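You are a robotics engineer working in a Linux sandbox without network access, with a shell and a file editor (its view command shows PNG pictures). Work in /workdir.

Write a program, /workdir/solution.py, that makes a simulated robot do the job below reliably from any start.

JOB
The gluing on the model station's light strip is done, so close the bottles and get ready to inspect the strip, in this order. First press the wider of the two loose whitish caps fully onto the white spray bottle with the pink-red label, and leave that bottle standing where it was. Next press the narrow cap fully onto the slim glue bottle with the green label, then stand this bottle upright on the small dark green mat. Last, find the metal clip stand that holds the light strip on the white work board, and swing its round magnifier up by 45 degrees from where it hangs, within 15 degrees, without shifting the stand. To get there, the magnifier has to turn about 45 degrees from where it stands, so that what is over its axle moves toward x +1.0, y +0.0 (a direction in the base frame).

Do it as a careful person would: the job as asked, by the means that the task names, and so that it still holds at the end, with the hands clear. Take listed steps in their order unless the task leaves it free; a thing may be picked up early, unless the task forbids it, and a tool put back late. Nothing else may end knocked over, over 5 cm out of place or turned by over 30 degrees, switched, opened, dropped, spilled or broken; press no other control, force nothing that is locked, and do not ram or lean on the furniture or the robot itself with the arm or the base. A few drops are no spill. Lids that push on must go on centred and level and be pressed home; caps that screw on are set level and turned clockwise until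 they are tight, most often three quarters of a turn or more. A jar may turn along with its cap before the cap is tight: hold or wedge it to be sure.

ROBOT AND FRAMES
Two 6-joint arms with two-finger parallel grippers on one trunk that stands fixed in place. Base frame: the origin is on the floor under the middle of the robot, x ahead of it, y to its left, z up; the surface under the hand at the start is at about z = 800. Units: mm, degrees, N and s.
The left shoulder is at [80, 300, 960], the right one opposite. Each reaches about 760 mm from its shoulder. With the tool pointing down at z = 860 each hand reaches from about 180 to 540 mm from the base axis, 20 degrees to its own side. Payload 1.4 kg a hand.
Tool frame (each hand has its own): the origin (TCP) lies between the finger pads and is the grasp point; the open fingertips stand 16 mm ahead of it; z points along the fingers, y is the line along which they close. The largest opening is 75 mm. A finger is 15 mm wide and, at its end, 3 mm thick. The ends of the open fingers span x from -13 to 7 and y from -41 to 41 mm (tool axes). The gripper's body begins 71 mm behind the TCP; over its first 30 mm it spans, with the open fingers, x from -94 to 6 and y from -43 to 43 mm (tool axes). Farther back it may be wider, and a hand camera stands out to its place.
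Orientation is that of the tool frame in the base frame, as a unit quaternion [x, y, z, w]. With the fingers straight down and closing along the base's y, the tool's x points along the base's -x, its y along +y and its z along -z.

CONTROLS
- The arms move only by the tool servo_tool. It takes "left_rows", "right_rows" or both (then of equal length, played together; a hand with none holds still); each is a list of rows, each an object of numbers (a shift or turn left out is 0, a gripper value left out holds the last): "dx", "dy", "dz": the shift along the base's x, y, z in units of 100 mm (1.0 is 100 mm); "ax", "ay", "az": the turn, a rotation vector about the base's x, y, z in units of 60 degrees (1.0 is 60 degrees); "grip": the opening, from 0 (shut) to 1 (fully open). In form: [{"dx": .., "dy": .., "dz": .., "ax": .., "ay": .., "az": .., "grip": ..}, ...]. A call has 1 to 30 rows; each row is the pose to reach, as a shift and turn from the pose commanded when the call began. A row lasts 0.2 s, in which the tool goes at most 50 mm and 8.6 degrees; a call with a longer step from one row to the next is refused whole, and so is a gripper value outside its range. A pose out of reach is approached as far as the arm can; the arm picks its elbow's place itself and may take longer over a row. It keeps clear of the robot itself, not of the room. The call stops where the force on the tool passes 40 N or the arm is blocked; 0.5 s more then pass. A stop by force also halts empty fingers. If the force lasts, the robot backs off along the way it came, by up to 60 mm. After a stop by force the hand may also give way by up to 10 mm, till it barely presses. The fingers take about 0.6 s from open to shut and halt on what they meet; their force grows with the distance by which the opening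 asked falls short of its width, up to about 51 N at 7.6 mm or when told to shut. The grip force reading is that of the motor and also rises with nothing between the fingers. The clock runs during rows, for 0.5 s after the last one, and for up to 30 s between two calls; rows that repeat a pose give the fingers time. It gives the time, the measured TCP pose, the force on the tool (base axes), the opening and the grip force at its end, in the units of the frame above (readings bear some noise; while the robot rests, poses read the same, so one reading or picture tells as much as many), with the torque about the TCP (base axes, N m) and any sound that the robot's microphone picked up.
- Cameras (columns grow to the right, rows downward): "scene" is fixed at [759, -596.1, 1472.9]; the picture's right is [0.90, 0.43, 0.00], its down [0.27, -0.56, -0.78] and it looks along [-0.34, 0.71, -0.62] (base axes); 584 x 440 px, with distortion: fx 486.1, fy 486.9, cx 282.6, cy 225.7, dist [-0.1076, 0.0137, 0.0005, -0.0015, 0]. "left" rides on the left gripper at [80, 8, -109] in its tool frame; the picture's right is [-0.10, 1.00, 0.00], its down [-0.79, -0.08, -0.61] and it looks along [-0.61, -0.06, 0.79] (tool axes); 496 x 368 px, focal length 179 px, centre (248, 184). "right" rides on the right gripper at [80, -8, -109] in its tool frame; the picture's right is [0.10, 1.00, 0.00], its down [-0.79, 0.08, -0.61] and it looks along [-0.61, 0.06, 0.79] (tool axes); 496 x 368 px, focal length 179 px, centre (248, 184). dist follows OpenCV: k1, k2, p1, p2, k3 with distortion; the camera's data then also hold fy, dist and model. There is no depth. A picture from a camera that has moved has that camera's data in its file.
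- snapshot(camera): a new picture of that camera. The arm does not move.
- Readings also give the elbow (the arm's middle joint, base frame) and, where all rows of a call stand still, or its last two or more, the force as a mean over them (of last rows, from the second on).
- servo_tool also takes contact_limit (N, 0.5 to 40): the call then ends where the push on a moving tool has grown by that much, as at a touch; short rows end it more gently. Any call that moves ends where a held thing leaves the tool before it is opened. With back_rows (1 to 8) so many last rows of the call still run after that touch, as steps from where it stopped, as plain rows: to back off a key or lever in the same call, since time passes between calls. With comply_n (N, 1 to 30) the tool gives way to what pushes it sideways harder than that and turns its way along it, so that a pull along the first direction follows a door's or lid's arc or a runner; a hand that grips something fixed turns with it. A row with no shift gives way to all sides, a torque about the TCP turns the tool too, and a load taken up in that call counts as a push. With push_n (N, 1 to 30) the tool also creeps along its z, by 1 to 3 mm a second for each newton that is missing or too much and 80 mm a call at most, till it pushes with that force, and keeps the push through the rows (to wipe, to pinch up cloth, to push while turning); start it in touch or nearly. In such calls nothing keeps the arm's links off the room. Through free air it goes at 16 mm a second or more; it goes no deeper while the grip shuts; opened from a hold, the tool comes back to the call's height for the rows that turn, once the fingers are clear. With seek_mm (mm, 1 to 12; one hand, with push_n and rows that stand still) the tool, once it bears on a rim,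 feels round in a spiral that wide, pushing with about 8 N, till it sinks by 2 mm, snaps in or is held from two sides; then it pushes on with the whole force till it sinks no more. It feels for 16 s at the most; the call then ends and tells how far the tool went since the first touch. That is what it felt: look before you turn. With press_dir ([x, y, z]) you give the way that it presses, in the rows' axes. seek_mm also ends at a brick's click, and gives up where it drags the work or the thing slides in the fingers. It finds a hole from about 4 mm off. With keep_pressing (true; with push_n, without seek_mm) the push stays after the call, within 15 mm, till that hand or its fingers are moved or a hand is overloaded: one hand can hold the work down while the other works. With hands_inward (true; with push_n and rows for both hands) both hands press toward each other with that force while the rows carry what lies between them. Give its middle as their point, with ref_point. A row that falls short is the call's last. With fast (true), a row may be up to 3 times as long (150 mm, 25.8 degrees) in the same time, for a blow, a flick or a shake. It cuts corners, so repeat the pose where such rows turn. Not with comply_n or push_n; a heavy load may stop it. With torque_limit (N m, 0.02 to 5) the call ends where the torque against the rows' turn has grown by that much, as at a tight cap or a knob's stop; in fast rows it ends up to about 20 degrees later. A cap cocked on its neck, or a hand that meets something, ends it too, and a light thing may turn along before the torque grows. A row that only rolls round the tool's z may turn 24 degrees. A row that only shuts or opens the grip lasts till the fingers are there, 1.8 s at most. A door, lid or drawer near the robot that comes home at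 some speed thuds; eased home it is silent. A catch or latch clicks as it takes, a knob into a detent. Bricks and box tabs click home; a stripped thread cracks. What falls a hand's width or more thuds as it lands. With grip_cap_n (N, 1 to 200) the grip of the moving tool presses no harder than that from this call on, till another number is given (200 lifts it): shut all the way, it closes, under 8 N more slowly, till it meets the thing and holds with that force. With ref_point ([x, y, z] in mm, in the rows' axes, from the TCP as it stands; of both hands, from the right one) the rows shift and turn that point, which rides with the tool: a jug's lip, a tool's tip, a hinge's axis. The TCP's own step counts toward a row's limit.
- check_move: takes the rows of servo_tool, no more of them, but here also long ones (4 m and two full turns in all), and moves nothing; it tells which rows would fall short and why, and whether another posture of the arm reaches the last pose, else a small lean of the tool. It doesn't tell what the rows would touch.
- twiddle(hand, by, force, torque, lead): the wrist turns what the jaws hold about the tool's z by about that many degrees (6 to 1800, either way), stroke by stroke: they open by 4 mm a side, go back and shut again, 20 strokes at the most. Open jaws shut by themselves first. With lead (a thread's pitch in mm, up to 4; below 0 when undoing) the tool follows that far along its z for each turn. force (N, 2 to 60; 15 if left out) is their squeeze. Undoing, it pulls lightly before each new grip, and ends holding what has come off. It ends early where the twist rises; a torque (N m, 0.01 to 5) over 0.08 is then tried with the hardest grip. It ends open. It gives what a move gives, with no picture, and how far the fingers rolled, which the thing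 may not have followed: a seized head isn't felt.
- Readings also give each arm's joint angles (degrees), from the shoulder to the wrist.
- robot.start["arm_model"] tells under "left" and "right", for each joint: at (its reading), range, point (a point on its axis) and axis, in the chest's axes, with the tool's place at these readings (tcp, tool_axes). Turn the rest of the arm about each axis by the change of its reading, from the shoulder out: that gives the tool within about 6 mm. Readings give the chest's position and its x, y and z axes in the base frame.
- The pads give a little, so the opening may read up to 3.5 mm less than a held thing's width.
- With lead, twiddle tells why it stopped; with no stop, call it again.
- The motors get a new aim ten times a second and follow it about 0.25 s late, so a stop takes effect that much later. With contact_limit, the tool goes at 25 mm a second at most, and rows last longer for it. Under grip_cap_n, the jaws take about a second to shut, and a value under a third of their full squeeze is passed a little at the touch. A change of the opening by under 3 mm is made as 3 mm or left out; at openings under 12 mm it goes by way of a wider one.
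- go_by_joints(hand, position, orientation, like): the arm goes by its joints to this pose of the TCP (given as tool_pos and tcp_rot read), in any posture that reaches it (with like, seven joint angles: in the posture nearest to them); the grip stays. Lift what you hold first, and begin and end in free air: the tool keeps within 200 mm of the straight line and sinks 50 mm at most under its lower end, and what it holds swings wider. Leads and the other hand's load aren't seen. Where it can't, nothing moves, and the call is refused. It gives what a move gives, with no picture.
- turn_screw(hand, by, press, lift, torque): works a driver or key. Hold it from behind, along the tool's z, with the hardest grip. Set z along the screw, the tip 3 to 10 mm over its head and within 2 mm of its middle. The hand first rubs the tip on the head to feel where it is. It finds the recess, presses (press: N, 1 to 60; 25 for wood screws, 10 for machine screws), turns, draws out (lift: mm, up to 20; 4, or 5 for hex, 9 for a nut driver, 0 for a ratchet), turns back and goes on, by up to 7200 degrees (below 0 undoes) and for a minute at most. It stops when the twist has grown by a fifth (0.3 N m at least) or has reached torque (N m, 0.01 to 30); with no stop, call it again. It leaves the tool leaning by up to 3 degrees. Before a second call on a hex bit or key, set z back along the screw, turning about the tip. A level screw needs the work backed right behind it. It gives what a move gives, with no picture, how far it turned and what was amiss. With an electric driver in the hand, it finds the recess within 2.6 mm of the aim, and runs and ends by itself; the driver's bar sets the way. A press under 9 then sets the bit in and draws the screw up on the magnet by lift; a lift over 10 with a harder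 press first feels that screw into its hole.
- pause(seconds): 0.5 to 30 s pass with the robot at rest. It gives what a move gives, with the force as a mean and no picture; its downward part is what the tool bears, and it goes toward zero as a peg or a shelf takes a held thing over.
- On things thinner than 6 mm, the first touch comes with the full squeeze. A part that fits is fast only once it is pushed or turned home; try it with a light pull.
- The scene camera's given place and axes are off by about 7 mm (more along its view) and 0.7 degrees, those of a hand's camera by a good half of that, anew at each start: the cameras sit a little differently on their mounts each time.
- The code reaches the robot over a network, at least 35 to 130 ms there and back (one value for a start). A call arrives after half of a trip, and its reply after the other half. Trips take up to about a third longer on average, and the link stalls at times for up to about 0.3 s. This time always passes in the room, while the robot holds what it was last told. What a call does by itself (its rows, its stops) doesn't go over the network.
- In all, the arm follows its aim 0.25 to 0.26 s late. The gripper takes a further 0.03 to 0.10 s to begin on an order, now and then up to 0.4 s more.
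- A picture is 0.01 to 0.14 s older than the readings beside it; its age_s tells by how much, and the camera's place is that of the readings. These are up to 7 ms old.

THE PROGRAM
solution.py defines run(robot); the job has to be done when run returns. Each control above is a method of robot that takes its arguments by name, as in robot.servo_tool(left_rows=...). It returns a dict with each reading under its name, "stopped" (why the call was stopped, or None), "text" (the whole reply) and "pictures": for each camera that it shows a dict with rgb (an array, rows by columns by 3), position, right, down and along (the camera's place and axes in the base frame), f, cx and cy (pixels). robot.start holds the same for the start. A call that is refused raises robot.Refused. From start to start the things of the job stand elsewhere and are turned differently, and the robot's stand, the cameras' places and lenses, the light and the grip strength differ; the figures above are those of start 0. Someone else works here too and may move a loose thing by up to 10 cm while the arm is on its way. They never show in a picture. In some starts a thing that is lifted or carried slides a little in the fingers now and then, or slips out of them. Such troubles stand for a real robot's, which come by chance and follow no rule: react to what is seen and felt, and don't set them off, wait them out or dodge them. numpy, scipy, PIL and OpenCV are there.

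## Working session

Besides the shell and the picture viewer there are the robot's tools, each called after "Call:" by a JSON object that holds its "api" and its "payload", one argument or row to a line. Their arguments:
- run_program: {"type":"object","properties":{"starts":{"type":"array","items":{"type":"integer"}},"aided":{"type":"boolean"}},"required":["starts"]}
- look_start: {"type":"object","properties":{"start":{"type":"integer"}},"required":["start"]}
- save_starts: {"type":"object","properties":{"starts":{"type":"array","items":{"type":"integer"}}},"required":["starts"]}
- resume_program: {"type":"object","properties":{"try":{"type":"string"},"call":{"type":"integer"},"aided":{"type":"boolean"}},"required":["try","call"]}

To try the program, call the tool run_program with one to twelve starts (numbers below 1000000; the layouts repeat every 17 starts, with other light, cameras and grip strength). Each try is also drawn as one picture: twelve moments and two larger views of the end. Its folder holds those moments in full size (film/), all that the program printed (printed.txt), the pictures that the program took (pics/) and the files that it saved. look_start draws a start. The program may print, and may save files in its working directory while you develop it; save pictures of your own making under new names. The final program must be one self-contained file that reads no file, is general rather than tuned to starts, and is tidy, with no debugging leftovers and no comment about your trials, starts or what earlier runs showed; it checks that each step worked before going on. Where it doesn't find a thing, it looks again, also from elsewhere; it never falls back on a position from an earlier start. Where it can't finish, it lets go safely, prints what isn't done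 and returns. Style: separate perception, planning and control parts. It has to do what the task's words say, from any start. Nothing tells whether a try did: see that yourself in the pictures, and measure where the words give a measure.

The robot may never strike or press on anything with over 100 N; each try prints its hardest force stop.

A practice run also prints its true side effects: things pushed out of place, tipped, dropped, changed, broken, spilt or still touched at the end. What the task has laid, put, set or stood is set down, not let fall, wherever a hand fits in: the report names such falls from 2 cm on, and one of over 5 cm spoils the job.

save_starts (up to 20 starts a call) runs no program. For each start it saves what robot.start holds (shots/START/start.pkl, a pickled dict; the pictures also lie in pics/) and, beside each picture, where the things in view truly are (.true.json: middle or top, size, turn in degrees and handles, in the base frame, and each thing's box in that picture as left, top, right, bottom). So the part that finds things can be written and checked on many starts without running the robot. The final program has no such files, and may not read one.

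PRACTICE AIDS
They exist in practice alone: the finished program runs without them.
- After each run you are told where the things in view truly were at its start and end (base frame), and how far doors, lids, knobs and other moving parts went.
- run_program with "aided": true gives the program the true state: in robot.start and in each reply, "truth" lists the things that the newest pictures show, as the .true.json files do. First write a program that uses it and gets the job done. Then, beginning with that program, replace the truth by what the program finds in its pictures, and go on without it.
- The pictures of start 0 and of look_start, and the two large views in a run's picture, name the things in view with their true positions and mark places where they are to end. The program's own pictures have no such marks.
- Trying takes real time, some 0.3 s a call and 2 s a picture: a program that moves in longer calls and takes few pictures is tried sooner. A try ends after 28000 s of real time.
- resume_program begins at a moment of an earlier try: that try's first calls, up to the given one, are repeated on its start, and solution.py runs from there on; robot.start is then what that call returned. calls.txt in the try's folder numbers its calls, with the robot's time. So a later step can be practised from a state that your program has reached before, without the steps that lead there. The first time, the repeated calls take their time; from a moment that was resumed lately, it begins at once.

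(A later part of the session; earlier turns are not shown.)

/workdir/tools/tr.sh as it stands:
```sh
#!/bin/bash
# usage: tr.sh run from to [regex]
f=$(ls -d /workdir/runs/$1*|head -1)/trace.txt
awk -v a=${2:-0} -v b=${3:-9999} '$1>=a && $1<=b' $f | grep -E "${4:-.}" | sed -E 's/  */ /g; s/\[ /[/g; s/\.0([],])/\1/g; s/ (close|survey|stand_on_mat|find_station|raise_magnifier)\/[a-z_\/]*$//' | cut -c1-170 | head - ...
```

Call:
{"api": "run_program", "payload": {
  "starts": [43,38,20,41,53,61,47,48,49,46],
  "aided": true
}}

```text
start 43: the program ran to its end; ended at 271 s after 181 calls; force stops 0; side effects: none; picture: runs/026_start43/film.png
truly, at the start (base frame, mm): glue activator bottle middle [370.0, -41.0, 852.0], turned 45.0 degrees; instant glue bottle middle [396.0, 194.0, 847.0], turned 10.0 degrees; small craft mat middle [604.0, -72.0, 803.0], turned -90.0 degrees; magnifier middle [619.0, 85.0, 856.0], turned to -0.2 degrees (shut -5.0, open 95.0); glue cap middle [440.0, 180.0, 811.0], turned -90.0 degrees; spray cap middle [450.0, -160.0, 814.0], turned -90.0 degrees; notched model roof middle [620.0, 350.0, 810.0], turned -84.0 degrees; activator spray button middle [370.0, -41.0, 915.0], slid to -0.0 (shut 0.0, open 5.0); model entrance steps middle [580.0, 510.0, 806.0], turned -86.0 degrees; spare clamp pin middle [679.0, 169.0, 851.0], turned to -0.0 degrees (shut -50.0, open 50.0); spare-clamp wing nut middle [689.0, 169.0, 863.0], turned to -0.0 degrees (shut -180.0, open 90.0); green circuit board middle [675.0, 452.0, 801.0], turned -98.0 degrees; pliers handle middle [694.0, -164.0, 828.0], turned to 34.0 degrees (shut 0.0, open 50.0); magnifier wing nut middle [675.0, 81.0, 886.0], turned to 0.0 degrees (shut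 -180.0, open 90.0); long-nose pliers middle [732.0, -171.0, 828.0], turned 63.0 degrees; stand cross bar middle [700.0, 97.0, 876.0], turned to -0.0 degrees (shut -60.0, open 60.0)
truly, at the end (base frame, mm): glue activator bottle middle [371.0, -40.0, 852.0], turned 46.0 degrees; instant glue bottle middle [603.0, -77.0, 851.0], turned -24.0 degrees; small craft mat middle [604.0, -72.0, 803.0], turned -90.0 degrees; magnifier middle [620.0, 82.0, 913.0], turned to 46.4 degrees (shut -5.0, open 95.0); model entrance steps middle [580.0, 510.0, 806.0], turned -86.0 degrees; notched model roof middle [620.0, 350.0, 810.0], turned -84.0 degrees; spray cap middle [371.0, -40.0, 912.0], turned -74.0 degrees; model wall panel middle [460.0, -700.0, 801.0], turned -90.0 degrees; green circuit board middle [675.0, 452.0, 801.0], turned -98.0 degrees; sponge middle [340.0, -780.0, 816.0]; glue cap middle [603.0, -77.0, 892.0], turned 150.0 degrees
truly, parts that move: magnifier turns from -5 (shut) to 95 (open) degrees: -0.2 at the start, -0.2 to 46.5 on the way, 46.4 at the end; activator spray button slides from 0 (shut) to 5 (open) mm: -0 at the start, -0 to -0 on the way, -0 at the end; spare clamp pin turns from -50 (shut) to 50 (open) degrees: -0 at the start, -0 to -0 on the way, -0 at the end; spare-clamp wing nut turns from -180 (shut) to 90 (open) degrees: -0 at the start, -0 to -0 on the way, -0 at the end; pliers handle turns from 0 (shut) to 50 (open) degrees: 34 at the start, 34 to 34 on the way, 34 at the end; magnifier wing nut turns from -180 (shut) to 90 (open) degrees: 0 at the start, 0 to 0 on the way, 0 at the end; stand cross bar turns from -60 (shut) to 60 (open) degrees: -0 at the start, -0.1 to -0 on the way, -0.1 at the end; clip wing nut turns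 from -180 (shut) to 90 (open) degrees: 0 at the start, 0 to 0 on the way, 0 at the end
180 All done.

start 38: the program ran to its end; ended at 292 s after 203 calls; force stops 0; side effects: none; picture: runs/026_start38/film.png
truly, at the start (base frame, mm): glue activator bottle middle [385.0, -43.0, 852.0], turned -61.0 degrees; instant glue bottle middle [512.0, 81.0, 847.0], turned 51.0 degrees; small craft mat middle [654.0, -122.0, 803.0], turned -90.0 degrees; magnifier middle [669.0, 35.0, 856.0], turned to -0.2 degrees (shut -5.0, open 95.0); spray cap middle [500.0, -210.0, 814.0], turned -90.0 degrees; glue cap middle [490.0, 130.0, 811.0], turned -90.0 degrees; activator spray button middle [385.0, -43.0, 915.0], slid to -0.0 (shut 0.0, open 5.0); notched model roof middle [670.0, 300.0, 810.0], turned -84.0 degrees; green circuit board middle [725.0, 402.0, 801.0], turned -98.0 degrees; pliers handle middle [744.0, -214.0, 828.0], turned to 34.0 degrees (shut 0.0, open 50.0); spare clamp pin middle [729.0, 119.0, 851.0], turned to -0.0 degrees (shut -50.0, open 50.0); spare-clamp wing nut middle [739.0, 119.0, 863.0], turned to -0.0 degrees (shut -180.0, open 90.0); long-nose pliers middle [782.0, -221.0, 828.0], turned 63.0 degrees; yellow strip lead middle [765.0, -151.0, 881.0]; solder reel middle [801.0, 391.0, 815.0], turned -70.0 degrees; blue strip lead middle [754.0, -88.0, 846.0]
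truly, at the end (base frame, mm): glue activator bottle middle [385.0, -44.0, 852.0], turned -61.0 degrees; instant glue bottle middle [640.0, -131.0, 851.0], turned 40.0 degrees; small craft mat middle [654.0, -122.0, 803.0], turned -90.0 degrees; magnifier middle [665.0, 26.0, 913.0], turned to 46.6 degrees (shut -5.0, open 95.0); spray cap middle [385.0, -44.0, 912.0], turned -70.0 degrees; notched model roof middle [670.0, 300.0, 810.0], turned -84.0 degrees; glue cap middle [640.0, -131.0, 892.0], turned -85.0 degrees
truly, parts that move: magnifier turns from -5 (shut) to 95 (open) degrees: -0.2 at the start, -0.5 to 46.6 on the way, 46.6 at the end; activator spray button slides from 0 (shut) to 5 (open) mm: -0 at the start, -0 to -0 on the way, -0 at the end; pliers handle turns from 0 (shut) to 50 (open) degrees: 34 at the start, 34 to 34 on the way, 34 at the end; spare clamp pin turns from -50 (shut) to 50 (open) degrees: -0 at the start, -0 to -0 on the way, -0 at the end; spare-clamp wing nut turns from -180 (shut) to 90 (open) degrees: -0 at the start, -0 to -0 on the way, -0 at the end; magnifier wing nut turns from -180 (shut) to 90 (open) degrees: 0 at the start, 0 to 0 on the way, 0 at the end; stand cross bar turns from -60 (shut) to 60 (open) degrees: -0 at the start, -0.1 to -0 on the way, -0.1 at the end; clip wing nut turns from -180 (shut) to 90 (open) degrees: 0 at the start, 0 to 0 on the way, 0 at the end
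202 All done.

start 20: the program ran to its end; ended at 351 s after 248 calls; force stops 0; side effects: none; picture: runs/026_start20/film.png
truly, at the start (base frame, mm): glue activator bottle middle [384.0, -147.0, 852.0], turned -154.0 degrees; instant glue bottle middle [574.0, 111.0, 847.0], turned 36.0 degrees; small craft mat middle [654.0, -122.0, 803.0], turned -90.0 degrees; magnifier middle [669.0, 35.0, 856.0], turned to -0.2 degrees (shut -5.0, open 95.0); spray cap middle [500.0, -210.0, 814.0], turned -90.0 degrees; activator spray button middle [384.0, -147.0, 915.0], slid to -0.0 (shut 0.0, open 5.0); glue cap middle [490.0, 130.0, 811.0], turned -90.0 degrees; notched model roof middle [670.0, 300.0, 810.0], turned -84.0 degrees; pliers handle middle [744.0, -214.0, 828.0], turned to 34.0 degrees (shut 0.0, open 50.0); spare clamp pin middle [729.0, 119.0, 851.0], turned to -0.0 degrees (shut -50.0, open 50.0); spare-clamp wing nut middle [739.0, 119.0, 863.0], turned to -0.0 degrees (shut -180.0, open 90.0); long-nose pliers middle [782.0, -221.0, 828.0], turned 63.0 degrees; yellow strip lead middle [765.0, -151.0, 881.0]; blue strip lead middle [754.0, -88.0, 846.0]; solder reel middle [801.0, 391.0, 815.0], turned -70.0 degrees; magnifier wing nut middle [725.0, 31.0, 886.0], turned to 0.0 degrees (shut -180.0, open 90.0)
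truly, at the end (base frame, mm): glue activator bottle middle [384.0, -147.0, 852.0], turned -154.0 degrees; instant glue bottle middle [656.0, -126.0, 851.0], turned 14.0 degrees; small craft mat middle [654.0, -122.0, 803.0], turned -90.0 degrees; magnifier middle [669.0, 24.0, 911.0], turned to 44.5 degrees (shut -5.0, open 95.0); spray cap middle [384.0, -147.0, 912.0], turned -87.0 degrees; notched model roof middle [670.0, 300.0, 810.0], turned -84.0 degrees
truly, parts that move: magnifier turns from -5 (shut) to 95 (open) degrees: -0.2 at the start, -0.2 to 44.5 on the way, 44.5 at the end; activator spray button slides from 0 (shut) to 5 (open) mm: -0 at the start, -0 to -0 on the way, -0 at the end; pliers handle turns from 0 (shut) to 50 (open) degrees: 34 at the start, 34 to 34 on the way, 34 at the end; spare clamp pin turns from -50 (shut) to 50 (open) degrees: -0 at the start, -0 to -0 on the way, -0 at the end; spare-clamp wing nut turns from -180 (shut) to 90 (open) degrees: -0 at the start, -0 to -0 on the way, -0 at the end; magnifier wing nut turns from -180 (shut) to 90 (open) degrees: 0 at the start, 0 to 0 on the way, 0 at the end; stand cross bar turns from -60 (shut) to 60 (open) degrees: -0 at the start, -0.1 to -0 on the way, -0.1 at the end; clip wing nut turns from -180 (shut) to 90 (open) degrees: 0 at the start, 0 to 0 on the way, 0 at the end
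247 All done.

start 41: the program ran to its end; ended at 280 s after 199 calls; force stops 0; side effects: none; picture: runs/026_start41/film.png
truly, at the start (base frame, mm): glue activator bottle middle [506.0, 77.0, 852.0], turned 122.0 degrees; instant glue bottle middle [443.0, 177.0, 847.0], turned -102.0 degrees; small craft mat middle [654.0, -22.0, 803.0], turned -90.0 degrees; magnifier middle [669.0, 135.0, 856.0], turned to -0.2 degrees (shut -5.0, open 95.0); glue cap middle [490.0, 230.0, 811.0], turned -90.0 degrees; spray cap middle [500.0, -110.0, 814.0], turned -90.0 degrees; activator spray button middle [506.0, 77.0, 915.0], slid to -0.0 (shut 0.0, open 5.0); notched model roof middle [670.0, 400.0, 810.0], turned -84.0 degrees; spare clamp pin middle [729.0, 219.0, 851.0], turned to -0.0 degrees (shut -50.0, open 50.0); spare-clamp wing nut middle [739.0, 219.0, 863.0], turned to -0.0 degrees (shut -180.0, open 90.0); model entrance steps middle [630.0, 560.0, 806.0], turned -86.0 degrees; magnifier wing nut middle [725.0, 131.0, 886.0], turned to 0.0 degrees (shut -180.0, open 90.0); model wall panel middle [510.0, -650.0, 801.0], turned -90.0 degrees; stand cross bar middle [750.0, 147.0, 876.0], turned to -0.0 degrees (shut -60.0, open 60.0); helping-hands stand middle [750.0, 136.0, 851.0], turned -91.0 degrees; pliers handle middle [744.0, -114.0, 828.0], turned to 34.0 degrees (shut 0.0, open 50.0)
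truly, at the end (base frame, mm): glue activator bottle middle [506.0, 77.0, 852.0], turned 122.0 degrees; instant glue bottle middle [644.0, 8.0, 851.0], turned -126.0 degrees; small craft mat middle [654.0, -22.0, 803.0], turned -90.0 degrees; magnifier middle [673.0, 127.0, 908.0], turned to 41.7 degrees (shut -5.0, open 95.0); model wall panel middle [510.0, -650.0, 801.0], turned -90.0 degrees; spray cap middle [506.0, 77.0, 912.0], turned -73.0 degrees; sponge middle [390.0, -730.0, 816.0]; notched model roof middle [670.0, 400.0, 810.0], turned -84.0 degrees; model entrance steps middle [630.0, 560.0, 806.0], turned -86.0 degrees
truly, parts that move: magnifier turns from -5 (shut) to 95 (open) degrees: -0.2 at the start, -0.2 to 41.7 on the way, 41.7 at the end; activator spray button slides from 0 (shut) to 5 (open) mm: -0 at the start, -0 to -0 on the way, -0 at the end; spare clamp pin turns from -50 (shut) to 50 (open) degrees: -0 at the start, -0 to -0 on the way, -0 at the end; spare-clamp wing nut turns from -180 (shut) to 90 (open) degrees: -0 at the start, -0 to -0 on the way, 0 at the end; magnifier wing nut turns from -180 (shut) to 90 (open) degrees: 0 at the start, 0 to 0 on the way, 0 at the end; stand cross bar turns from -60 (shut) to 60 (open) degrees: -0 at the start, -0.6 to -0 on the way, -0.6 at the end; pliers handle turns from 0 (shut) to 50 (open) degrees: 34 at the start, 34 to 34 on the way, 34 at the end; clip wing nut turns from -180 (shut) to 90 (open) degrees: 0 at the start, 0 to 0 on the way, 0 at the end
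198 All done.

start 53: the program ran to its end; ended at 265 s after 195 calls; force stops 0; side effects: none; picture: runs/026_start53/film.png
truly, at the start (base frame, mm): glue activator bottle middle [342.0, -36.0, 852.0], turned -69.0 degrees; instant glue bottle middle [426.0, 149.0, 847.0], turned 145.0 degrees; small craft mat middle [554.0, -122.0, 803.0], turned -90.0 degrees; magnifier middle [569.0, 35.0, 856.0], turned to -0.2 degrees (shut -5.0, open 95.0); spray cap middle [400.0, -210.0, 814.0], turned -90.0 degrees; glue cap middle [390.0, 130.0, 811.0], turned -90.0 degrees; notched model roof middle [570.0, 300.0, 810.0], turned -84.0 degrees; model entrance steps middle [530.0, 460.0, 806.0], turned -86.0 degrees; green circuit board middle [625.0, 402.0, 801.0], turned -98.0 degrees; pliers handle middle [644.0, -214.0, 828.0], turned to 34.0 degrees (shut 0.0, open 50.0); activator spray button middle [342.0, -36.0, 915.0], slid to -0.0 (shut 0.0, open 5.0); spare clamp pin middle [629.0, 119.0, 851.0], turned to -0.0 degrees (shut -50.0, open 50.0); long-nose pliers middle [682.0, -221.0, 828.0], turned 63.0 degrees; spare-clamp wing nut middle [639.0, 119.0, 863.0], turned to -0.0 degrees (shut -180.0, open 90.0); yellow strip lead middle [665.0, -151.0, 881.0]; solder reel middle [701.0, 391.0, 815.0], turned -70.0 degrees
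truly, at the end (base frame, mm): glue activator bottle middle [342.0, -36.0, 852.0], turned -69.0 degrees; instant glue bottle middle [553.0, -124.0, 851.0], turned 114.0 degrees; small craft mat middle [554.0, -122.0, 803.0], turned -90.0 degrees; magnifier middle [571.0, 29.0, 911.0], turned to 44.5 degrees (shut -5.0, open 95.0); model entrance steps middle [530.0, 460.0, 806.0], turned -86.0 degrees; notched model roof middle [570.0, 300.0, 810.0], turned -84.0 degrees; green circuit board middle [625.0, 402.0, 801.0], turned -98.0 degrees; spray cap middle [342.0, -36.0, 912.0], turned -72.0 degrees; glue cap middle [553.0, -124.0, 892.0], turned -105.0 degrees; soldering iron middle [702.0, 485.0, 842.0], turned -90.0 degrees; model wall panel middle [410.0, -750.0, 801.0], turned -90.0 degrees; pliers handle middle [644.0, -214.0, 828.0], turned to 34.0 degrees (shut 0.0, open 50.0); solder reel middle [701.0, 391.0, 815.0], turned -70.0 degrees; long-nose pliers middle [682.0, -221.0, 828.0], turned 63.0 degrees; spare clamp pin middle [624.0, 116.0, 851.0], turned to -0.0 degrees (shut -50.0, open 50.0); spare-clamp wing nut middle [634.0, 116.0, 863.0], turned to 0.0 degrees (shut -180.0, open 90.0)
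truly, parts that move: magnifier turns from -5 (shut) to 95 (open) degrees: -0.2 at the start, -0.2 to 44.5 on the way, 44.5 at the end; pliers handle turns from 0 (shut) to 50 (open) degrees: 34 at the start, 34 to 34 on the way, 34 at the end; activator spray button slides from 0 (shut) to 5 (open) mm: -0 at the start, -0 to -0 on the way, -0 at the end; spare clamp pin turns from -50 (shut) to 50 (open) degrees: -0 at the start, -0 to -0 on the way, -0 at the end; spare-clamp wing nut turns from -180 (shut) to 90 (open) degrees: -0 at the start, -0 to -0 on the way, 0 at the end; clip wing nut turns from -180 (shut) to 90 (open) degrees: 0 at the start, 0 to 0 on the way, 0 at the end; clip arm turns from -60 (shut) to 60 (open) degrees: -0 at the start, -0.1 to -0 on the way, -0.1 at the end; magnifier wing nut turns from -180 (shut) to 90 (open) degrees: 0 at the start, 0 to 0 on the way, 0 at the end
194 All done.

start 61: the program ran to its end; ended at 270 s after 192 calls; force stops 0; side effects: none; picture: runs/026_start61/film.png
truly, at the start (base frame, mm): glue activator bottle middle [416.0, 60.0, 852.0], turned 5.0 degrees; instant glue bottle middle [344.0, 225.0, 847.0], turned -177.0 degrees; small craft mat middle [554.0, -72.0, 803.0], turned -90.0 degrees; magnifier middle [569.0, 85.0, 856.0], turned to -0.2 degrees (shut -5.0, open 95.0); glue cap middle [390.0, 180.0, 811.0], turned -90.0 degrees; spray cap middle [400.0, -160.0, 814.0], turned -90.0 degrees; notched model roof middle [570.0, 350.0, 810.0], turned -84.0 degrees; activator spray button middle [416.0, 60.0, 915.0], slid to -0.0 (shut 0.0, open 5.0); model entrance steps middle [530.0, 510.0, 806.0], turned -86.0 degrees; green circuit board middle [625.0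, 452.0, 801.0], turned -98.0 degrees; pliers handle middle [644.0, -164.0, 828.0], turned to 34.0 degrees (shut 0.0, open 50.0); long-nose pliers middle [682.0, -171.0, 828.0], turned 63.0 degrees; magnifier wing nut middle [625.0, 81.0, 886.0], turned to 0.0 degrees (shut -180.0, open 90.0); stand cross bar middle [650.0, 97.0, 876.0], turned to -0.0 degrees (shut -60.0, open 60.0); helping-hands stand middle [650.0, 86.0, 851.0], turned -91.0 degrees; yellow strip lead middle [665.0, -101.0, 881.0]
truly, at the end (base frame, mm): glue activator bottle middle [416.0, 60.0, 852.0], turned 5.0 degrees; instant glue bottle middle [565.0, -70.0, 851.0], turned 143.0 degrees; small craft mat middle [554.0, -72.0, 803.0], turned -90.0 degrees; magnifier middle [575.0, 79.0, 911.0], turned to 44.7 degrees (shut -5.0, open 95.0); model entrance steps middle [530.0, 510.0, 806.0], turned -86.0 degrees; notched model roof middle [570.0, 350.0, 810.0], turned -84.0 degrees; activator spray button middle [416.0, 60.0, 915.0], slid to -0.0 (shut 0.0, open 5.0); spray cap middle [416.0, 60.0, 912.0], turned -67.0 degrees; green circuit board middle [625.0, 452.0, 801.0], turned -98.0 degrees; model wall panel middle [410.0, -700.0, 801.0], turned -90.0 degrees; soldering iron middle [702.0, 535.0, 842.0], turned -90.0 degrees; spare clamp pin middle [628.0, 166.0, 851.0], turned to -0.0 degrees (shut -50.0, open 50.0); spare-clamp wing nut middle [639.0, 166.0, 863.0], turned to 0.0 degrees (shut -180.0, open 90.0); sponge middle [290.0, -780.0, 816.0]; solder reel middle [701.0, 441.0, 815.0], turned -70.0 degrees; glue cap middle [565.0, -70.0, 892.0], turned -172.0 degrees
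truly, parts that move: magnifier turns from -5 (shut) to 95 (open) degrees: -0.2 at the start, -0.2 to 44.8 on the way, 44.7 at the end; activator spray button slides from 0 (shut) to 5 (open) mm: -0 at the start, -0 to -0 on the way, -0 at the end; pliers handle turns from 0 (shut) to 50 (open) degrees: 34 at the start, 34 to 34 on the way, 34 at the end; magnifier wing nut turns from -180 (shut) to 90 (open) degrees: 0 at the start, 0 to 0 on the way, 0 at the end; stand cross bar turns from -60 (shut) to 60 (open) degrees: -0 at the start, -0.1 to -0 on the way, -0.1 at the end; clip wing nut turns from -180 (shut) to 90 (open) degrees: 0 at the start, 0 to 0 on the way, 0 at the end; clip arm turns from -60 (shut) to 60 (open) degrees: -0 at the start, -0.1 to -0 on the way, -0.1 at the end; crocodile clip turns from 0 (shut) to 26 (open) degrees: -0.1 at the start, -0.1 to -0.1 on the way, -0.1 at the end
191 All done.

start 47: the program ran to its end; ended at 1088 s after 671 calls; force stops 0; side effects: none; picture: runs/026_start47/film.png
truly, at the start (base frame, mm): glue activator bottle middle [392.0, 65.0, 852.0], turned 84.0 degrees; instant glue bottle middle [451.0, 268.0, 847.0], turned -167.0 degrees; small craft mat middle [604.0, -22.0, 803.0], turned -90.0 degrees; magnifier middle [619.0, 135.0, 856.0], turned to -0.2 degrees (shut -5.0, open 95.0); glue cap middle [440.0, 230.0, 811.0], turned -90.0 degrees; spray cap middle [450.0, -110.0, 814.0], turned -90.0 degrees; activator spray button middle [392.0, 65.0, 915.0], slid to -0.0 (shut 0.0, open 5.0); notched model roof middle [620.0, 400.0, 810.0], turned -84.0 degrees; spare-clamp wing nut middle [689.0, 219.0, 863.0], turned to -0.0 degrees (shut -180.0, open 90.0);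 magnifier wing nut middle [675.0, 131.0, 886.0], turned to 0.0 degrees (shut -180.0, open 90.0); model entrance steps middle [580.0, 560.0, 806.0], turned -86.0 degrees; stand cross bar middle [700.0, 147.0, 876.0], turned to -0.0 degrees (shut -60.0, open 60.0); helping-hands stand middle [700.0, 136.0, 851.0], turned -91.0 degrees; pliers handle middle [694.0, -114.0, 828.0], turned to 34.0 degrees (shut 0.0, open 50.0); green circuit board middle [675.0, 502.0, 801.0], turned -98.0 degrees; model wall panel middle [460.0, -650.0, 801.0], turned -90.0 degrees
truly, at the end (base frame, mm): glue activator bottle middle [397.0, 63.0, 852.0], turned 84.0 degrees; instant glue bottle middle [611.0, -26.0, 851.0], turned 161.0 degrees; small craft mat middle [604.0, -22.0, 803.0], turned -90.0 degrees; magnifier middle [622.0, 132.0, 914.0], turned to 46.8 degrees (shut -5.0, open 95.0); model wall panel middle [460.0, -650.0, 801.0], turned -90.0 degrees; spray cap middle [397.0, 63.0, 912.0], turned -77.0 degrees; notched model roof middle [620.0, 400.0, 810.0], turned -84.0 degrees; model entrance steps middle [580.0, 560.0, 806.0], turned -86.0 degrees; sponge middle [340.0, -730.0, 816.0]; green circuit board middle [675.0, 502.0, 801.0], turned -98.0 degrees; spare clamp pin middle [676.0, 217.0, 851.0], turned to -0.0 degrees (shut -50.0, open 50.0); top bench cabinet drawer middle [510.0, -600.0, 671.0], slid to 0.0 (shut 0.0, open 455.0); spare-clamp wing nut middle [687.0, 217.0, 863.0], turned to 0.0 degrees (shut -180.0, open 90.0)
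truly, parts that move: magnifier turns from -5 (shut) to 95 (open) degrees: -0.2 at the start, -0.2 to 46.9 on the way, 46.8 at the end; activator spray button slides from 0 (shut) to 5 (open) mm: -0 at the start, -0 to -0 on the way, -0 at the end; spare-clamp wing nut turns from -180 (shut) to 90 (open) degrees: -0 at the start, -0 to -0 on the way, 0 at the end; magnifier wing nut turns from -180 (shut) to 90 (open) degrees: 0 at the start, 0 to 0 on the way, 0 at the end; stand cross bar turns from -60 (shut) to 60 (open) degrees: -0 at the start, -0.1 to -0 on the way, -0.1 at the end; pliers handle turns from 0 (shut) to 50 (open) degrees: 34 at the start, 34 to 34 on the way, 34 at the end; clip wing nut turns from -180 (shut) to 90 (open) degrees: 0 at the start, 0 to 0 on the way, 0 at the end; clip arm turns from -60 (shut) to 60 (open) degrees: -0 at the start, -0.1 to -0 on the way, -0.1 at the end
50 While trying to cap the spray bottle: the wide cap does not come to rest over its bottle.
484 While trying to cap the spray bottle: the wide cap does not go down on its bottle.
670 All done.

start 48: the program ran to its end; ended at 287 s after 195 calls; force stops 0; side effects: none; picture: runs/026_start48/film.png
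truly, at the start (base frame, mm): glue activator bottle middle [481.0, -115.0, 852.0], turned -121.0 degrees; instant glue bottle middle [396.0, 95.0, 847.0], turned 147.0 degrees; small craft mat middle [604.0, -122.0, 803.0], turned -90.0 degrees; magnifier middle [619.0, 35.0, 856.0], turned to -0.2 degrees (shut -5.0, open 95.0); spray cap middle [450.0, -210.0, 814.0], turned -90.0 degrees; glue cap middle [440.0, 130.0, 811.0], turned -90.0 degrees; activator spray button middle [481.0, -115.0, 915.0], slid to -0.0 (shut 0.0, open 5.0); notched model roof middle [620.0, 300.0, 810.0], turned -84.0 degrees; model entrance steps middle [580.0, 460.0, 806.0], turned -86.0 degrees; pliers handle middle [694.0, -214.0, 828.0], turned to 34.0 degrees (shut 0.0, open 50.0); spare clamp pin middle [679.0, 119.0, 851.0], turned to -0.0 degrees (shut -50.0, open 50.0); spare-clamp wing nut middle [689.0, 119.0, 863.0], turned to -0.0 degrees (shut -180.0, open 90.0); long-nose pliers middle [732.0, -221.0, 828.0], turned 63.0 degrees; yellow strip lead middle [715.0, -151.0, 881.0]; solder reel middle [751.0, 391.0, 815.0], turned -70.0 degrees; blue strip lead middle [704.0, -88.0, 846.0]
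truly, at the end (base frame, mm): glue activator bottle middle [482.0, -115.0, 852.0], turned -120.0 degrees; instant glue bottle middle [605.0, -128.0, 851.0], turned 127.0 degrees; small craft mat middle [604.0, -122.0, 803.0], turned -90.0 degrees; magnifier middle [620.0, 28.0, 915.0], turned to 47.9 degrees (shut -5.0, open 95.0); spray cap middle [482.0, -115.0, 912.0], turned -90.0 degrees; notched model roof middle [620.0, 300.0, 810.0], turned -84.0 degrees; model wall panel middle [460.0, -750.0, 801.0], turned -90.0 degrees; glue cap middle [605.0, -128.0, 892.0], turned -112.0 degrees
truly, parts that move: magnifier turns from -5 (shut) to 95 (open) degrees: -0.2 at the start, -0.2 to 47.9 on the way, 47.9 at the end; activator spray button slides from 0 (shut) to 5 (open) mm: -0 at the start, -0 to -0 on the way, -0 at the end; pliers handle turns from 0 (shut) to 50 (open) degrees: 34 at the start, 34 to 34 on the way, 34 at the end; spare clamp pin turns from -50 (shut) to 50 (open) degrees: -0 at the start, -0 to -0 on the way, -0 at the end; spare-clamp wing nut turns from -180 (shut) to 90 (open) degrees: -0 at the start, -0 to -0 on the way, 0 at the end; magnifier wing nut turns from -180 (shut) to 90 (open) degrees: 0 at the start, 0 to 0 on the way, 0 at the end; clip wing nut turns from -180 (shut) to 90 (open) degrees: 0 at the start, 0 to 0 on the way, 0 at the end; clip arm turns from -60 (shut) to 60 (open) degrees: -0 at the start, -0.1 to -0 on the way, -0.1 at the end
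194 All done.

start 49: the program ran to its end; ended at 279 s after 188 calls; force stops 0; side effects: none; picture: runs/026_start49/film.png
truly, at the start (base frame, mm): glue activator bottle middle [403.0, -72.0, 852.0], turned 143.0 degrees; instant glue bottle middle [483.0, 129.0, 847.0], turned -21.0 degrees; small craft mat middle [654.0, -72.0, 803.0], turned -90.0 degrees; magnifier middle [669.0, 85.0, 856.0], turned to -0.2 degrees (shut -5.0, open 95.0); glue cap middle [490.0, 180.0, 811.0], turned -90.0 degrees; spray cap middle [500.0, -160.0, 814.0], turned -90.0 degrees; activator spray button middle [403.0, -72.0, 915.0], slid to -0.0 (shut 0.0, open 5.0); notched model roof middle [670.0, 350.0, 810.0], turned -84.0 degrees; model entrance steps middle [630.0, 510.0, 806.0], turned -86.0 degrees; spare clamp pin middle [729.0, 169.0, 851.0], turned to -0.0 degrees (shut -50.0, open 50.0); spare-clamp wing nut middle [739.0, 169.0, 863.0], turned to -0.0 degrees (shut -180.0, open 90.0); pliers handle middle [744.0, -164.0, 828.0], turned to 34.0 degrees (shut 0.0, open 50.0); magnifier wing nut middle [725.0, 81.0, 886.0], turned to 0.0 degrees (shut -180.0, open 90.0); long-nose pliers middle [782.0, -171.0, 828.0], turned 63.0 degrees; stand cross bar middle [750.0, 97.0, 876.0], turned to -0.0 degrees (shut -60.0, open 60.0); helping-hands stand middle [750.0, 86.0, 851.0], turned -91.0 degrees
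truly, at the end (base frame, mm): glue activator bottle middle [404.0, -71.0, 852.0], turned 143.0 degrees; instant glue bottle middle [661.0, -77.0, 851.0], turned -48.0 degrees; small craft mat middle [654.0, -72.0, 803.0], turned -90.0 degrees; magnifier middle [665.0, 78.0, 909.0], turned to 42.6 degrees (shut -5.0, open 95.0); spray cap middle [404.0, -71.0, 912.0], turned -75.0 degrees; notched model roof middle [670.0, 350.0, 810.0], turned -84.0 degrees; model wall panel middle [510.0, -700.0, 801.0], turned -90.0 degrees; sponge middle [390.0, -780.0, 816.0]
truly, parts that move: magnifier turns from -5 (shut) to 95 (open) degrees: -0.2 at the start, -0.2 to 42.6 on the way, 42.6 at the end; activator spray button slides from 0 (shut) to 5 (open) mm: -0 at the start, -0 to -0 on the way, -0 at the end; spare clamp pin turns from -50 (shut) to 50 (open) degrees: -0 at the start, -0 to -0 on the way, -0 at the end; spare-clamp wing nut turns from -180 (shut) to 90 (open) degrees: -0 at the start, -0 to -0 on the way, 0 at the end; pliers handle turns from 0 (shut) to 50 (open) degrees: 34 at the start, 34 to 34 on the way, 34 at the end; magnifier wing nut turns from -180 (shut) to 90 (open) degrees: 0 at the start, 0 to 0 on the way, 0 at the end; stand cross bar turns from -60 (shut) to 60 (open) degrees: -0 at the start, -0.3 to -0 on the way, -0.3 at the end; bar wing nut turns from -180 (shut) to 90 (open) degrees: -0 at the start, -0 to -0 on the way, -0 at the end
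187 All done.

start 46: the program ran to its end; ended at 261 s after 185 calls; force stops 0; side effects: none; picture: runs/026_start46/film.png
truly, at the start (base frame, mm): glue activator bottle middle [452.0, -108.0, 852.0], turned -90.0 degrees; instant glue bottle middle [328.0, 183.0, 847.0], turned -126.0 degrees; small craft mat middle [554.0, -22.0, 803.0], turned -90.0 degrees; magnifier middle [569.0, 135.0, 856.0], turned to -0.2 degrees (shut -5.0, open 95.0); glue cap middle [390.0, 230.0, 811.0], turned -90.0 degrees; spray cap middle [400.0, -110.0, 814.0], turned -90.0 degrees; activator spray button middle [452.0, -108.0, 915.0], slid to -0.0 (shut 0.0, open 5.0); notched model roof middle [570.0, 400.0, 810.0], turned -84.0 degrees; magnifier wing nut middle [625.0, 131.0, 886.0], turned to 0.0 degrees (shut -180.0, open 90.0); stand cross bar middle [650.0, 147.0, 876.0], turned to -0.0 degrees (shut -60.0, open 60.0); helping-hands stand middle [650.0, 136.0, 851.0], turned -91.0 degrees; model entrance steps middle [530.0, 560.0, 806.0], turned -86.0 degrees; green circuit board middle [625.0, 502.0, 801.0], turned -98.0 degrees; pliers handle middle [644.0, -114.0, 828.0], turned to 34.0 degrees (shut 0.0, open 50.0); clip wing nut middle [647.0, 87.0, 895.0], turned to 0.0 degrees (shut -180.0, open 90.0); long-nose pliers middle [682.0, -121.0, 828.0], turned 63.0 degrees
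truly, at the end (base frame, mm): glue activator bottle middle [452.0, -108.0, 852.0], turned -90.0 degrees; instant glue bottle middle [550.0, -21.0, 851.0], turned -136.0 degrees; small craft mat middle [554.0, -22.0, 803.0], turned -90.0 degrees; magnifier middle [572.0, 130.0, 912.0], turned to 45.3 degrees (shut -5.0, open 95.0); notched model roof middle [570.0, 400.0, 810.0], turned -84.0 degrees; model entrance steps middle [530.0, 560.0, 806.0], turned -86.0 degrees; model wall panel middle [410.0, -650.0, 801.0], turned -90.0 degrees; spray cap middle [452.0, -108.0, 912.0], turned -71.0 degrees; green circuit board middle [625.0, 502.0, 801.0], turned -98.0 degrees; sponge middle [290.0, -730.0, 816.0]; spare clamp pin middle [625.0, 217.0, 851.0], turned to -0.0 degrees (shut -50.0, open 50.0); spare-clamp wing nut middle [636.0, 217.0, 863.0], turned to -0.0 degrees (shut -180.0, open 90.0); top bench cabinet drawer middle [460.0, -600.0, 671.0], slid to 0.0 (shut 0.0, open 455.0); soldering iron middle [702.0, 585.0, 842.0], turned -90.0 degrees; solder reel middle [701.0, 491.0, 815.0], turned -70.0 degrees; wire spool middle [609.0, -629.0, 815.0], turned 60.0 degrees
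truly, parts that move: magnifier turns from -5 (shut) to 95 (open) degrees: -0.2 at the start, -0.2 to 45.3 on the way, 45.3 at the end; activator spray button slides from 0 (shut) to 5 (open) mm: -0 at the start, -0 to -0 on the way, -0 at the end; magnifier wing nut turns from -180 (shut) to 90 (open) degrees: 0 at the start, 0 to 0 on the way, 0 at the end; stand cross bar turns from -60 (shut) to 60 (open) degrees: -0 at the start, -0.1 to -0 on the way, -0.1 at the end; pliers handle turns from 0 (shut) to 50 (open) degrees: 34 at the start, 34 to 34 on the way, 34 at the end; clip wing nut turns from -180 (shut) to 90 (open) degrees: 0 at the start, 0 to 0 on the way, 0 at the end; clip arm turns from -60 (shut) to 60 (open) degrees: -0 at the start, -0.1 to -0 on the way, -0.1 at the end; crocodile clip turns from 0 (shut) to 26 (open) degrees: -0.1 at the start, -0.1 to -0.1 on the way, -0.1 at the end
184 All done.
```

```bash
cd /workdir && bash tools/tr.sh 026_start47 15 140 'PRINT|ALIGN|LEDGE|LOWER|PRESS|plan|go |shut|plumb|inhand' 100
```

```text
16 go left [502.5 209.7 980. ] yaw -40 pitch 55 miss [-0.1 0.1 -1.3] rows 6 t 41.20
17 plan capping right 30
18 go left [310. 400. 1000.] yaw 20 pitch 20 miss [-0.6 0.1 -1. ] rows 13 t 46.20
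19 go right [354.2 25.6 965. ] yaw 48 pitch 30 miss [-0.2 -0.2 -1.1] rows 18 t 50.60
20 plumb right spray bottle tilt [1.9 2.1] off [-1.7 0.3 -0.6]
21 go right [401.5 -132.1 965. ] yaw 26 pitch 30 miss [-1.6 0.3 -1.1] rows 8 t 53.20
22 plumb right spray bottle tilt [-1.4 -0.5] off [-0.5 0.4 -0.2]
22 plan capping right 30
24 go right [452.9 -109.5 850.6] yaw 26 pitch 30 miss [-0.5 -1. -0.5] rows 7 t 57.10
30 shut right w 19.70 f 19.10
32 inhand wide cap moved [-0.8 -0.1 -0.4] turn 0 q 0.94
33 go right [391.2 63.9 965. ] yaw 48 pitch 30 miss [-0.3 -0. -0.5] rows 22 t 70.00
34 inhand wide cap moved [0.8 -0.2 0.4] turn 3 q 0.79
34 plumb right spray bottle tilt [-0.4 -1.1] off [0.1 0.7 -0.4]
35 go right [390.6 61.9 960.6] yaw 48 pitch 30 miss [0.5 -1.1 -0.8] rows 1 t 71.20
36 inhand wide cap moved [0.5 -0.2 1.1] turn 3 q 0.76
36 plumb right spray bottle tilt [0. 0.] off [0. 0.7 -0.4]
36 ALIGN wide cap est-true [-2.9 -0.5 3. ] est [-2.3 0.9 16.6] held [6.3 -0.4 22.4]
38 inhand wide cap moved [0.5 -0. -0.8] turn 1 q 0.74
38 plumb right spray bottle tilt [-0.1 -0.1] off [0.1 0.7 -0.4]
38 ALIGN wide cap est-true [-2.7 -0.3 2.2] est [-0.5 -1.1 4.7] held [6.3 -0.4 22.4]
40 inhand wide cap moved [0.4 -0. -0.8] turn 1 q 0.65
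40 plumb right spray bottle tilt [0.1 0.1] off [0. 0.7 -0.4]
40 ALIGN wide cap est-true [-2.8 -0.7 2.3] est [-1.8 -0.7 0.8] held [6.3 -0.4 22.4]
42 inhand wide cap moved [0.5 -0. -0.8] turn 1 q 0.77
42 plumb right spray bottle tilt [0.3 0.5] off [-0.1 0.7 -0.3]
42 ALIGN wide cap est-true [-3. -1.2 2.7] est [-1.8 -0.8 4.3] held [6.3 -0.4 22.4]
44 inhand wide cap moved [0.5 -0. -0.9] turn 1 q 0.77
44 plumb right spray bottle tilt [0.1 0.3] off [-0.2 0.6 -0.3]
44 ALIGN wide cap est-true [-2.5 -0.6 2.6] est [-1.6 -0.8 4.2] held [6.3 -0.4 22.4]
46 inhand wide cap moved [0.6 -0. -0.9] turn 2 q 0.77
46 plumb right spray bottle tilt [-0.5 -0.9] off [0.1 0.7 -0.3]
46 ALIGN wide cap est-true [-1.2 -0.6 1. ] est [2.5 0.3 2.6] held [6.3 -0.4 22.4]
48 inhand wide cap moved [0.4 -0. -0.7] turn 1 q 0.70
48 plumb right spray bottle tilt [-0.1 -0.2] off [0.1 0.7 -0.3]
48 ALIGN wide cap est-true [-1.6 -0.7 1.5] est [-2.7 -0.6 0. ] held [6.3 -0.4 22.4]
50 PRINT While trying to cap the spray bottle: the wide cap does not come to rest over its bottle.
52 go right [448.2 -111.5 841.1] yaw 26 pitch 30 miss [0.9 0.5 0.5] rows 22 t 89.50
65 go right [310. -400. 1000.] yaw -20 pitch 20 miss [0.2 -0.4 -1.7] rows 15 t 108.80
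68 go left [450. 230. 990.] yaw -45 pitch 30 miss [-0.6 -0.4 -0.1] rows 13 t 113.50
69 plumb left spray bottle tilt [0.8 0.3] off [1.5 -1.1 -0.2]
71 go right [450. -230. 990.] yaw 45 pitch 30 miss [-0.5 -0.3 -1. ] rows 12 t 120.00
72 plumb right spray bottle tilt [0.1 -2.3] off [0.1 0.9 -0.2]
73 go left [310. 400. 1000.] yaw 20 pitch 20 miss [-1.5 -0.3 -1. ] rows 13 t 125.40
74 go right [310. -400. 1000.] yaw -20 pitch 20 miss [-1.1 1. -0.6] rows 13 t 128.70
74 plan capping left 30
75 go left [347. 89.8 965. ] yaw -36 pitch 30 miss [0.1 0.3 -1.3] rows 14 t 142.00
76 plumb left spray bottle tilt [-0.7 -0. ] off [1.8 -1.4 0.1]
77 go left [407.1 -67.3 965. ] yaw -47 pitch 30 miss [-0.4 0.8 0.7] rows 9 t 144.80
78 plan capping left 30
80 go left [438.1 -108.6 857.1] yaw -47 pitch 30 miss [-0.1 0.4 0.7] rows 7 t 148.60
88 shut left w 20.70 f 19.20
90 inhand wide cap moved [0.6 -0.1 0.1] turn 1 q 0.90
91 go left [377.7 64.9 965. ] yaw -37 pitch 30 miss [-0. 0.4 -1.2] rows 21 t 163.10
92 inhand wide cap moved [-0.2 -0.1 0.3] turn 0 q 0.72
92 plumb left spray bottle tilt [-0.2 0.1] off [1.9 -1.5 -0. ]
93 go left [381.7 62.6 963. ] yaw -36 pitch 30 miss [0.5 -0.7 0.7] rows 2 t 164.40
94 inhand wide cap moved [0.4 -0. -0.7] turn 1 q 0.60
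94 plumb left spray bottle tilt [-0.1 0.1] off [1.9 -1.5 -0.1]
94 ALIGN wide cap est-true [-0.1 -0.1 0.7] est [1.5 -0.3 18.3] held [8.1 -0.1 22.1]
96 inhand wide cap moved [-0.4 -0.1 0.7] turn 2 q 0.65
96 plumb left spray bottle tilt [0.1 -0.1] off [1.9 -1.5 -0. ]
96 ALIGN wide cap est-true [-1.4 -0.2 1.3] est [-0.2 -0.4 9.9] held [8.1 -0.1 22.1]
98 inhand wide cap moved [0.3 -0. -0.3] turn 2 q 0.65
98 plumb left spray bottle tilt [-0.2 0.2] off [2. -1.5 -0.1]
98 ALIGN wide cap est-true [-0.2 -0.1 1.2] est [1. 0.5 2.8] held [8.1 -0.1 22.1]
103 LOWER wide cap True
126 PRESS wide cap False [] [2.1 -0.1 -3. ]
126 LEDGE [0. 0. 0.] [2.1 -0.1 95. ]
```

```bash
cd /workdir && for d in runs/026*; do echo $d; grep -E 'STAND|STROKE|^[0-9]+ swing' $d/trace.txt | sed -E 's/  */ /g; s/\[ /[/g' | awk '{$1="";printf "%s |",$0} /swing/{print ""}'; grep follow $d/trace.txt | tail -1 | sed -E 's/.*stand/  final stand/; s/pz.*//'; done
```

```text
runs/026_start20
 STROKE 0.00 48.00 to 3.69 drag [-0. -0. -0.] slack 22.73 | STAND [2. 0. 0.] 0.95 true [2. -1. 0.] | swing 4.00 0.71 true 1.80 |
 STROKE 4.00 48.00 to 7.67 drag [-2. -0. -0.] slack 22.33 | STAND [3. -1. 0.] 0.92 true [2. -1. 0.] | swing 4.00 0.82 true 4.10 |
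 STROKE 4.00 48.00 to 11.33 drag [-3. 1. -0.] slack 27.78 | STAND [4. -3. 0.] 0.92 true [3. -3. 0.] | swing 6.00 0.82 true 9.00 |
 STROKE 6.00 48.00 to 13.64 drag [-4. 3. -0.] slack 36.02 | STAND [2. -2. 0.] 0.96 true [0. -2. 0.] | swing 12.00 0.92 true 15.20 |
 STROKE 12.00 48.00 to 22.80 drag [-2. 2. -0.] slack 46.77 | STAND [1. -3. 0.] 0.90 true [-2. -3. 0.] | swing 24.00 0.83 true 24.10 |
 STROKE 24.00 48.00 to 37.71 drag [-1. 3. -0.] slack 54.11 | STAND [0. -4. 0.] 0.91 true [-1. -4. 0.] | swing 34.00 0.81 true 35.80 |
 STROKE 34.00 48.00 to 44.50 drag [-0. 4. -0.] slack 52.25 | STAND [0. -6. 0.] 0.89 true [-2. -6. 0.] | swing 42.00 0.73 true 44.50 |
  final stand [-2. -6.  0.] -88.00 0 
runs/026_start38
 STROKE 0.00 48.00 to 7.38 drag [-0. -0. -0.] slack 47.15 | STAND [2. -2. 0.] 0.96 true [-1. 0. 0.] | swing 10.00 0.79 true 5.90 |
 STROKE 10.00 48.00 to 21.40 drag [-2. 2. -0.] slack 57.81 | STAND [1. -2. 0.] 0.88 true [-3. 0. 0.] | swing 16.00 0.93 true 16.10 |
 STROKE 16.00 48.00 to 33.78 drag [-1. 2. -0.] slack 79.20 | STAND [1. -2. 0.] 0.78 true [-6. -1. 0.] | swing 30.00 0.86 true 32.10 |
 STROKE 30.00 48.00 to 48.00 drag [-1. 2. -0.] slack 88.11 | STAND [1. -3. 0.] 0.74 true [-8. -2. 0.] | swing 42.00 0.62 true 46.60 |
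  final stand [-8. -2.  0.] -87.00 0 
runs/026_start41
 STROKE 0.00 48.00 to 11.08 drag [-0. -0. -0.] slack 63.25 | STAND [0. 1. 0.] 0.99 true [1. -1. 0.] | swing 8.00 0.82 true 9.30 |
 STROKE 8.00 48.00 to 22.55 drag [-0. -1. -0.] slack 66.20 | STAND [2. -1. 0.] 0.98 true [2. -2. 0.] | swing 22.00 0.89 true 21.90 |
 STROKE 22.00 48.00 to 44.29 drag [-2. 1. -0.] slack 92.14 | STAND [4. -4. 0.] 0.98 true [3. -5. 0.] | swing 42.00 0.67 true 41.70 |
  final stand [ 3. -5.  0.] -89.00 0 
runs/026_start43
 STROKE 0.00 48.00 to 25.85 drag [-0. -0. -0.] slack 111.64 | STAND [3. -2. 0.] 0.99 true [0. -1. 0.] | swing 22.00 0.91 true 23.80 |
 STROKE 22.00 48.00 to 48.00 drag [-3. 2. -0.] slack 124.59 | STAND [1. -2. 0.] 0.98 true [-2. -2. 0.] | swing 44.00 0.69 true 46.40 |
  final stand [-2. -2.  0.] -90.00 0 
runs/026_start46
 STROKE 0.00 48.00 to 36.92 drag [-0. -0. -0.] slack 172.81 | STAND [1. -1. 0.] 0.99 true [0. -1. 0.] | swing 32.00 0.90 true 32.80 |
 STROKE 32.00 48.00 to 48.00 drag [-1. 1. -0.] slack 97.06 | STAND [2. 0. 0.] 0.98 true [0. -1. 0.] | swing 44.00 0.66 true 45.30 |
  final stand [ 0. -1.  0.] -89.00 0 
runs/026_start47
 STROKE 0.00 48.00 to 29.54 drag [-0. -0. -0.] slack 125.26 | STAND [3. -1. 0.] 0.99 true [0. -1. 0.] | swing 28.00 0.80 true 28.40 |
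 STROKE 28.00 48.00 to 48.00 drag [-3. 1. -0.] slack 110.19 | STAND [1. -1. 0.] 0.99 true [-1. -1. 0.] | swing 44.00 0.66 true 46.80 |
  final stand [-1. -1.  0.] -90.00 0 
runs/026_start48
 STROKE 0.00 48.00 to 18.46 drag [-0. -0. -0.] slack 80.11 | STAND [1. 0. 0.] 0.98 true [0. -1. 0.] | swing 16.00 0.93 true 16.90 |
 STROKE 16.00 48.00 to 40.89 drag [-1. -0. -0.] slack 100.60 | STAND [-2. -3. 0.] 0.82 true [-5. -1. 0.] | swing 38.00 0.78 true 40.00 |
 STROKE 38.00 48.00 to 48.00 drag [2. 3. -0.] slack 75.80 | STAND [-3. 0. 0.] 0.83 true [-3. -2. 0.] | swing 44.00 0.70 true 47.90 |
  final stand [-3. -2.  0.] -87.00 0 
runs/026_start49
 STROKE 0.00 48.00 to 14.77 drag [-0. -0. -0.] slack 68.59 | STAND [3. -2. 0.] 0.99 true [1. -2. 0.] | swing 12.00 0.90 true 13.00 |
 STROKE 12.00 48.00 to 30.00 drag [-3. 2. -0.] slack 77.00 | STAND [-1. -3. 0.] 0.93 true [-3. -3. 0.] | swing 30.00 0.87 true 29.80 |
 STROKE 30.00 48.00 to 44.40 drag [1. 3. -0.] slack 71.13 | STAND [-2. -5. 0.] 0.85 true [-5. -4. 0.] | swing 42.00 0.68 true 42.60 |
  final stand [-5. -4.  0.] -89.00 0 
runs/026_start53
 STROKE 0.00 48.00 to 33.23 drag [-0. -0. -0.] slack 142.05 | STAND [-1. -1. 0.] 0.98 true [-2. -1. 0.] | swing 28.00 0.84 true 29.60 |
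 STROKE 28.00 48.00 to 48.00 drag [1. 1. -0.] slack 116.54 | STAND [1. -1. 0.] 0.98 true [-1. -2. 0.] | swing 42.00 0.80 true 44.50 |
  final stand [-1. -2.  0.] -88.00 0 
runs/026_start61
 STROKE 0.00 48.00 to 33.23 drag [-0. -0. -0.] slack 150.57 | STAND [0. -1. 0.] 0.99 true [0. -1. 0.] | swing 30.00 0.89 true 30.70 |
 STROKE 30.00 48.00 to 48.00 drag [-0. 1. -0.] slack 109.19 | STAND [4. -2. 0.] 0.96 true [3. -2. 0.] | swing 44.00 0.69 true 44.70 |
  final stand [ 3. -2.  0.] -89.00 0 
```

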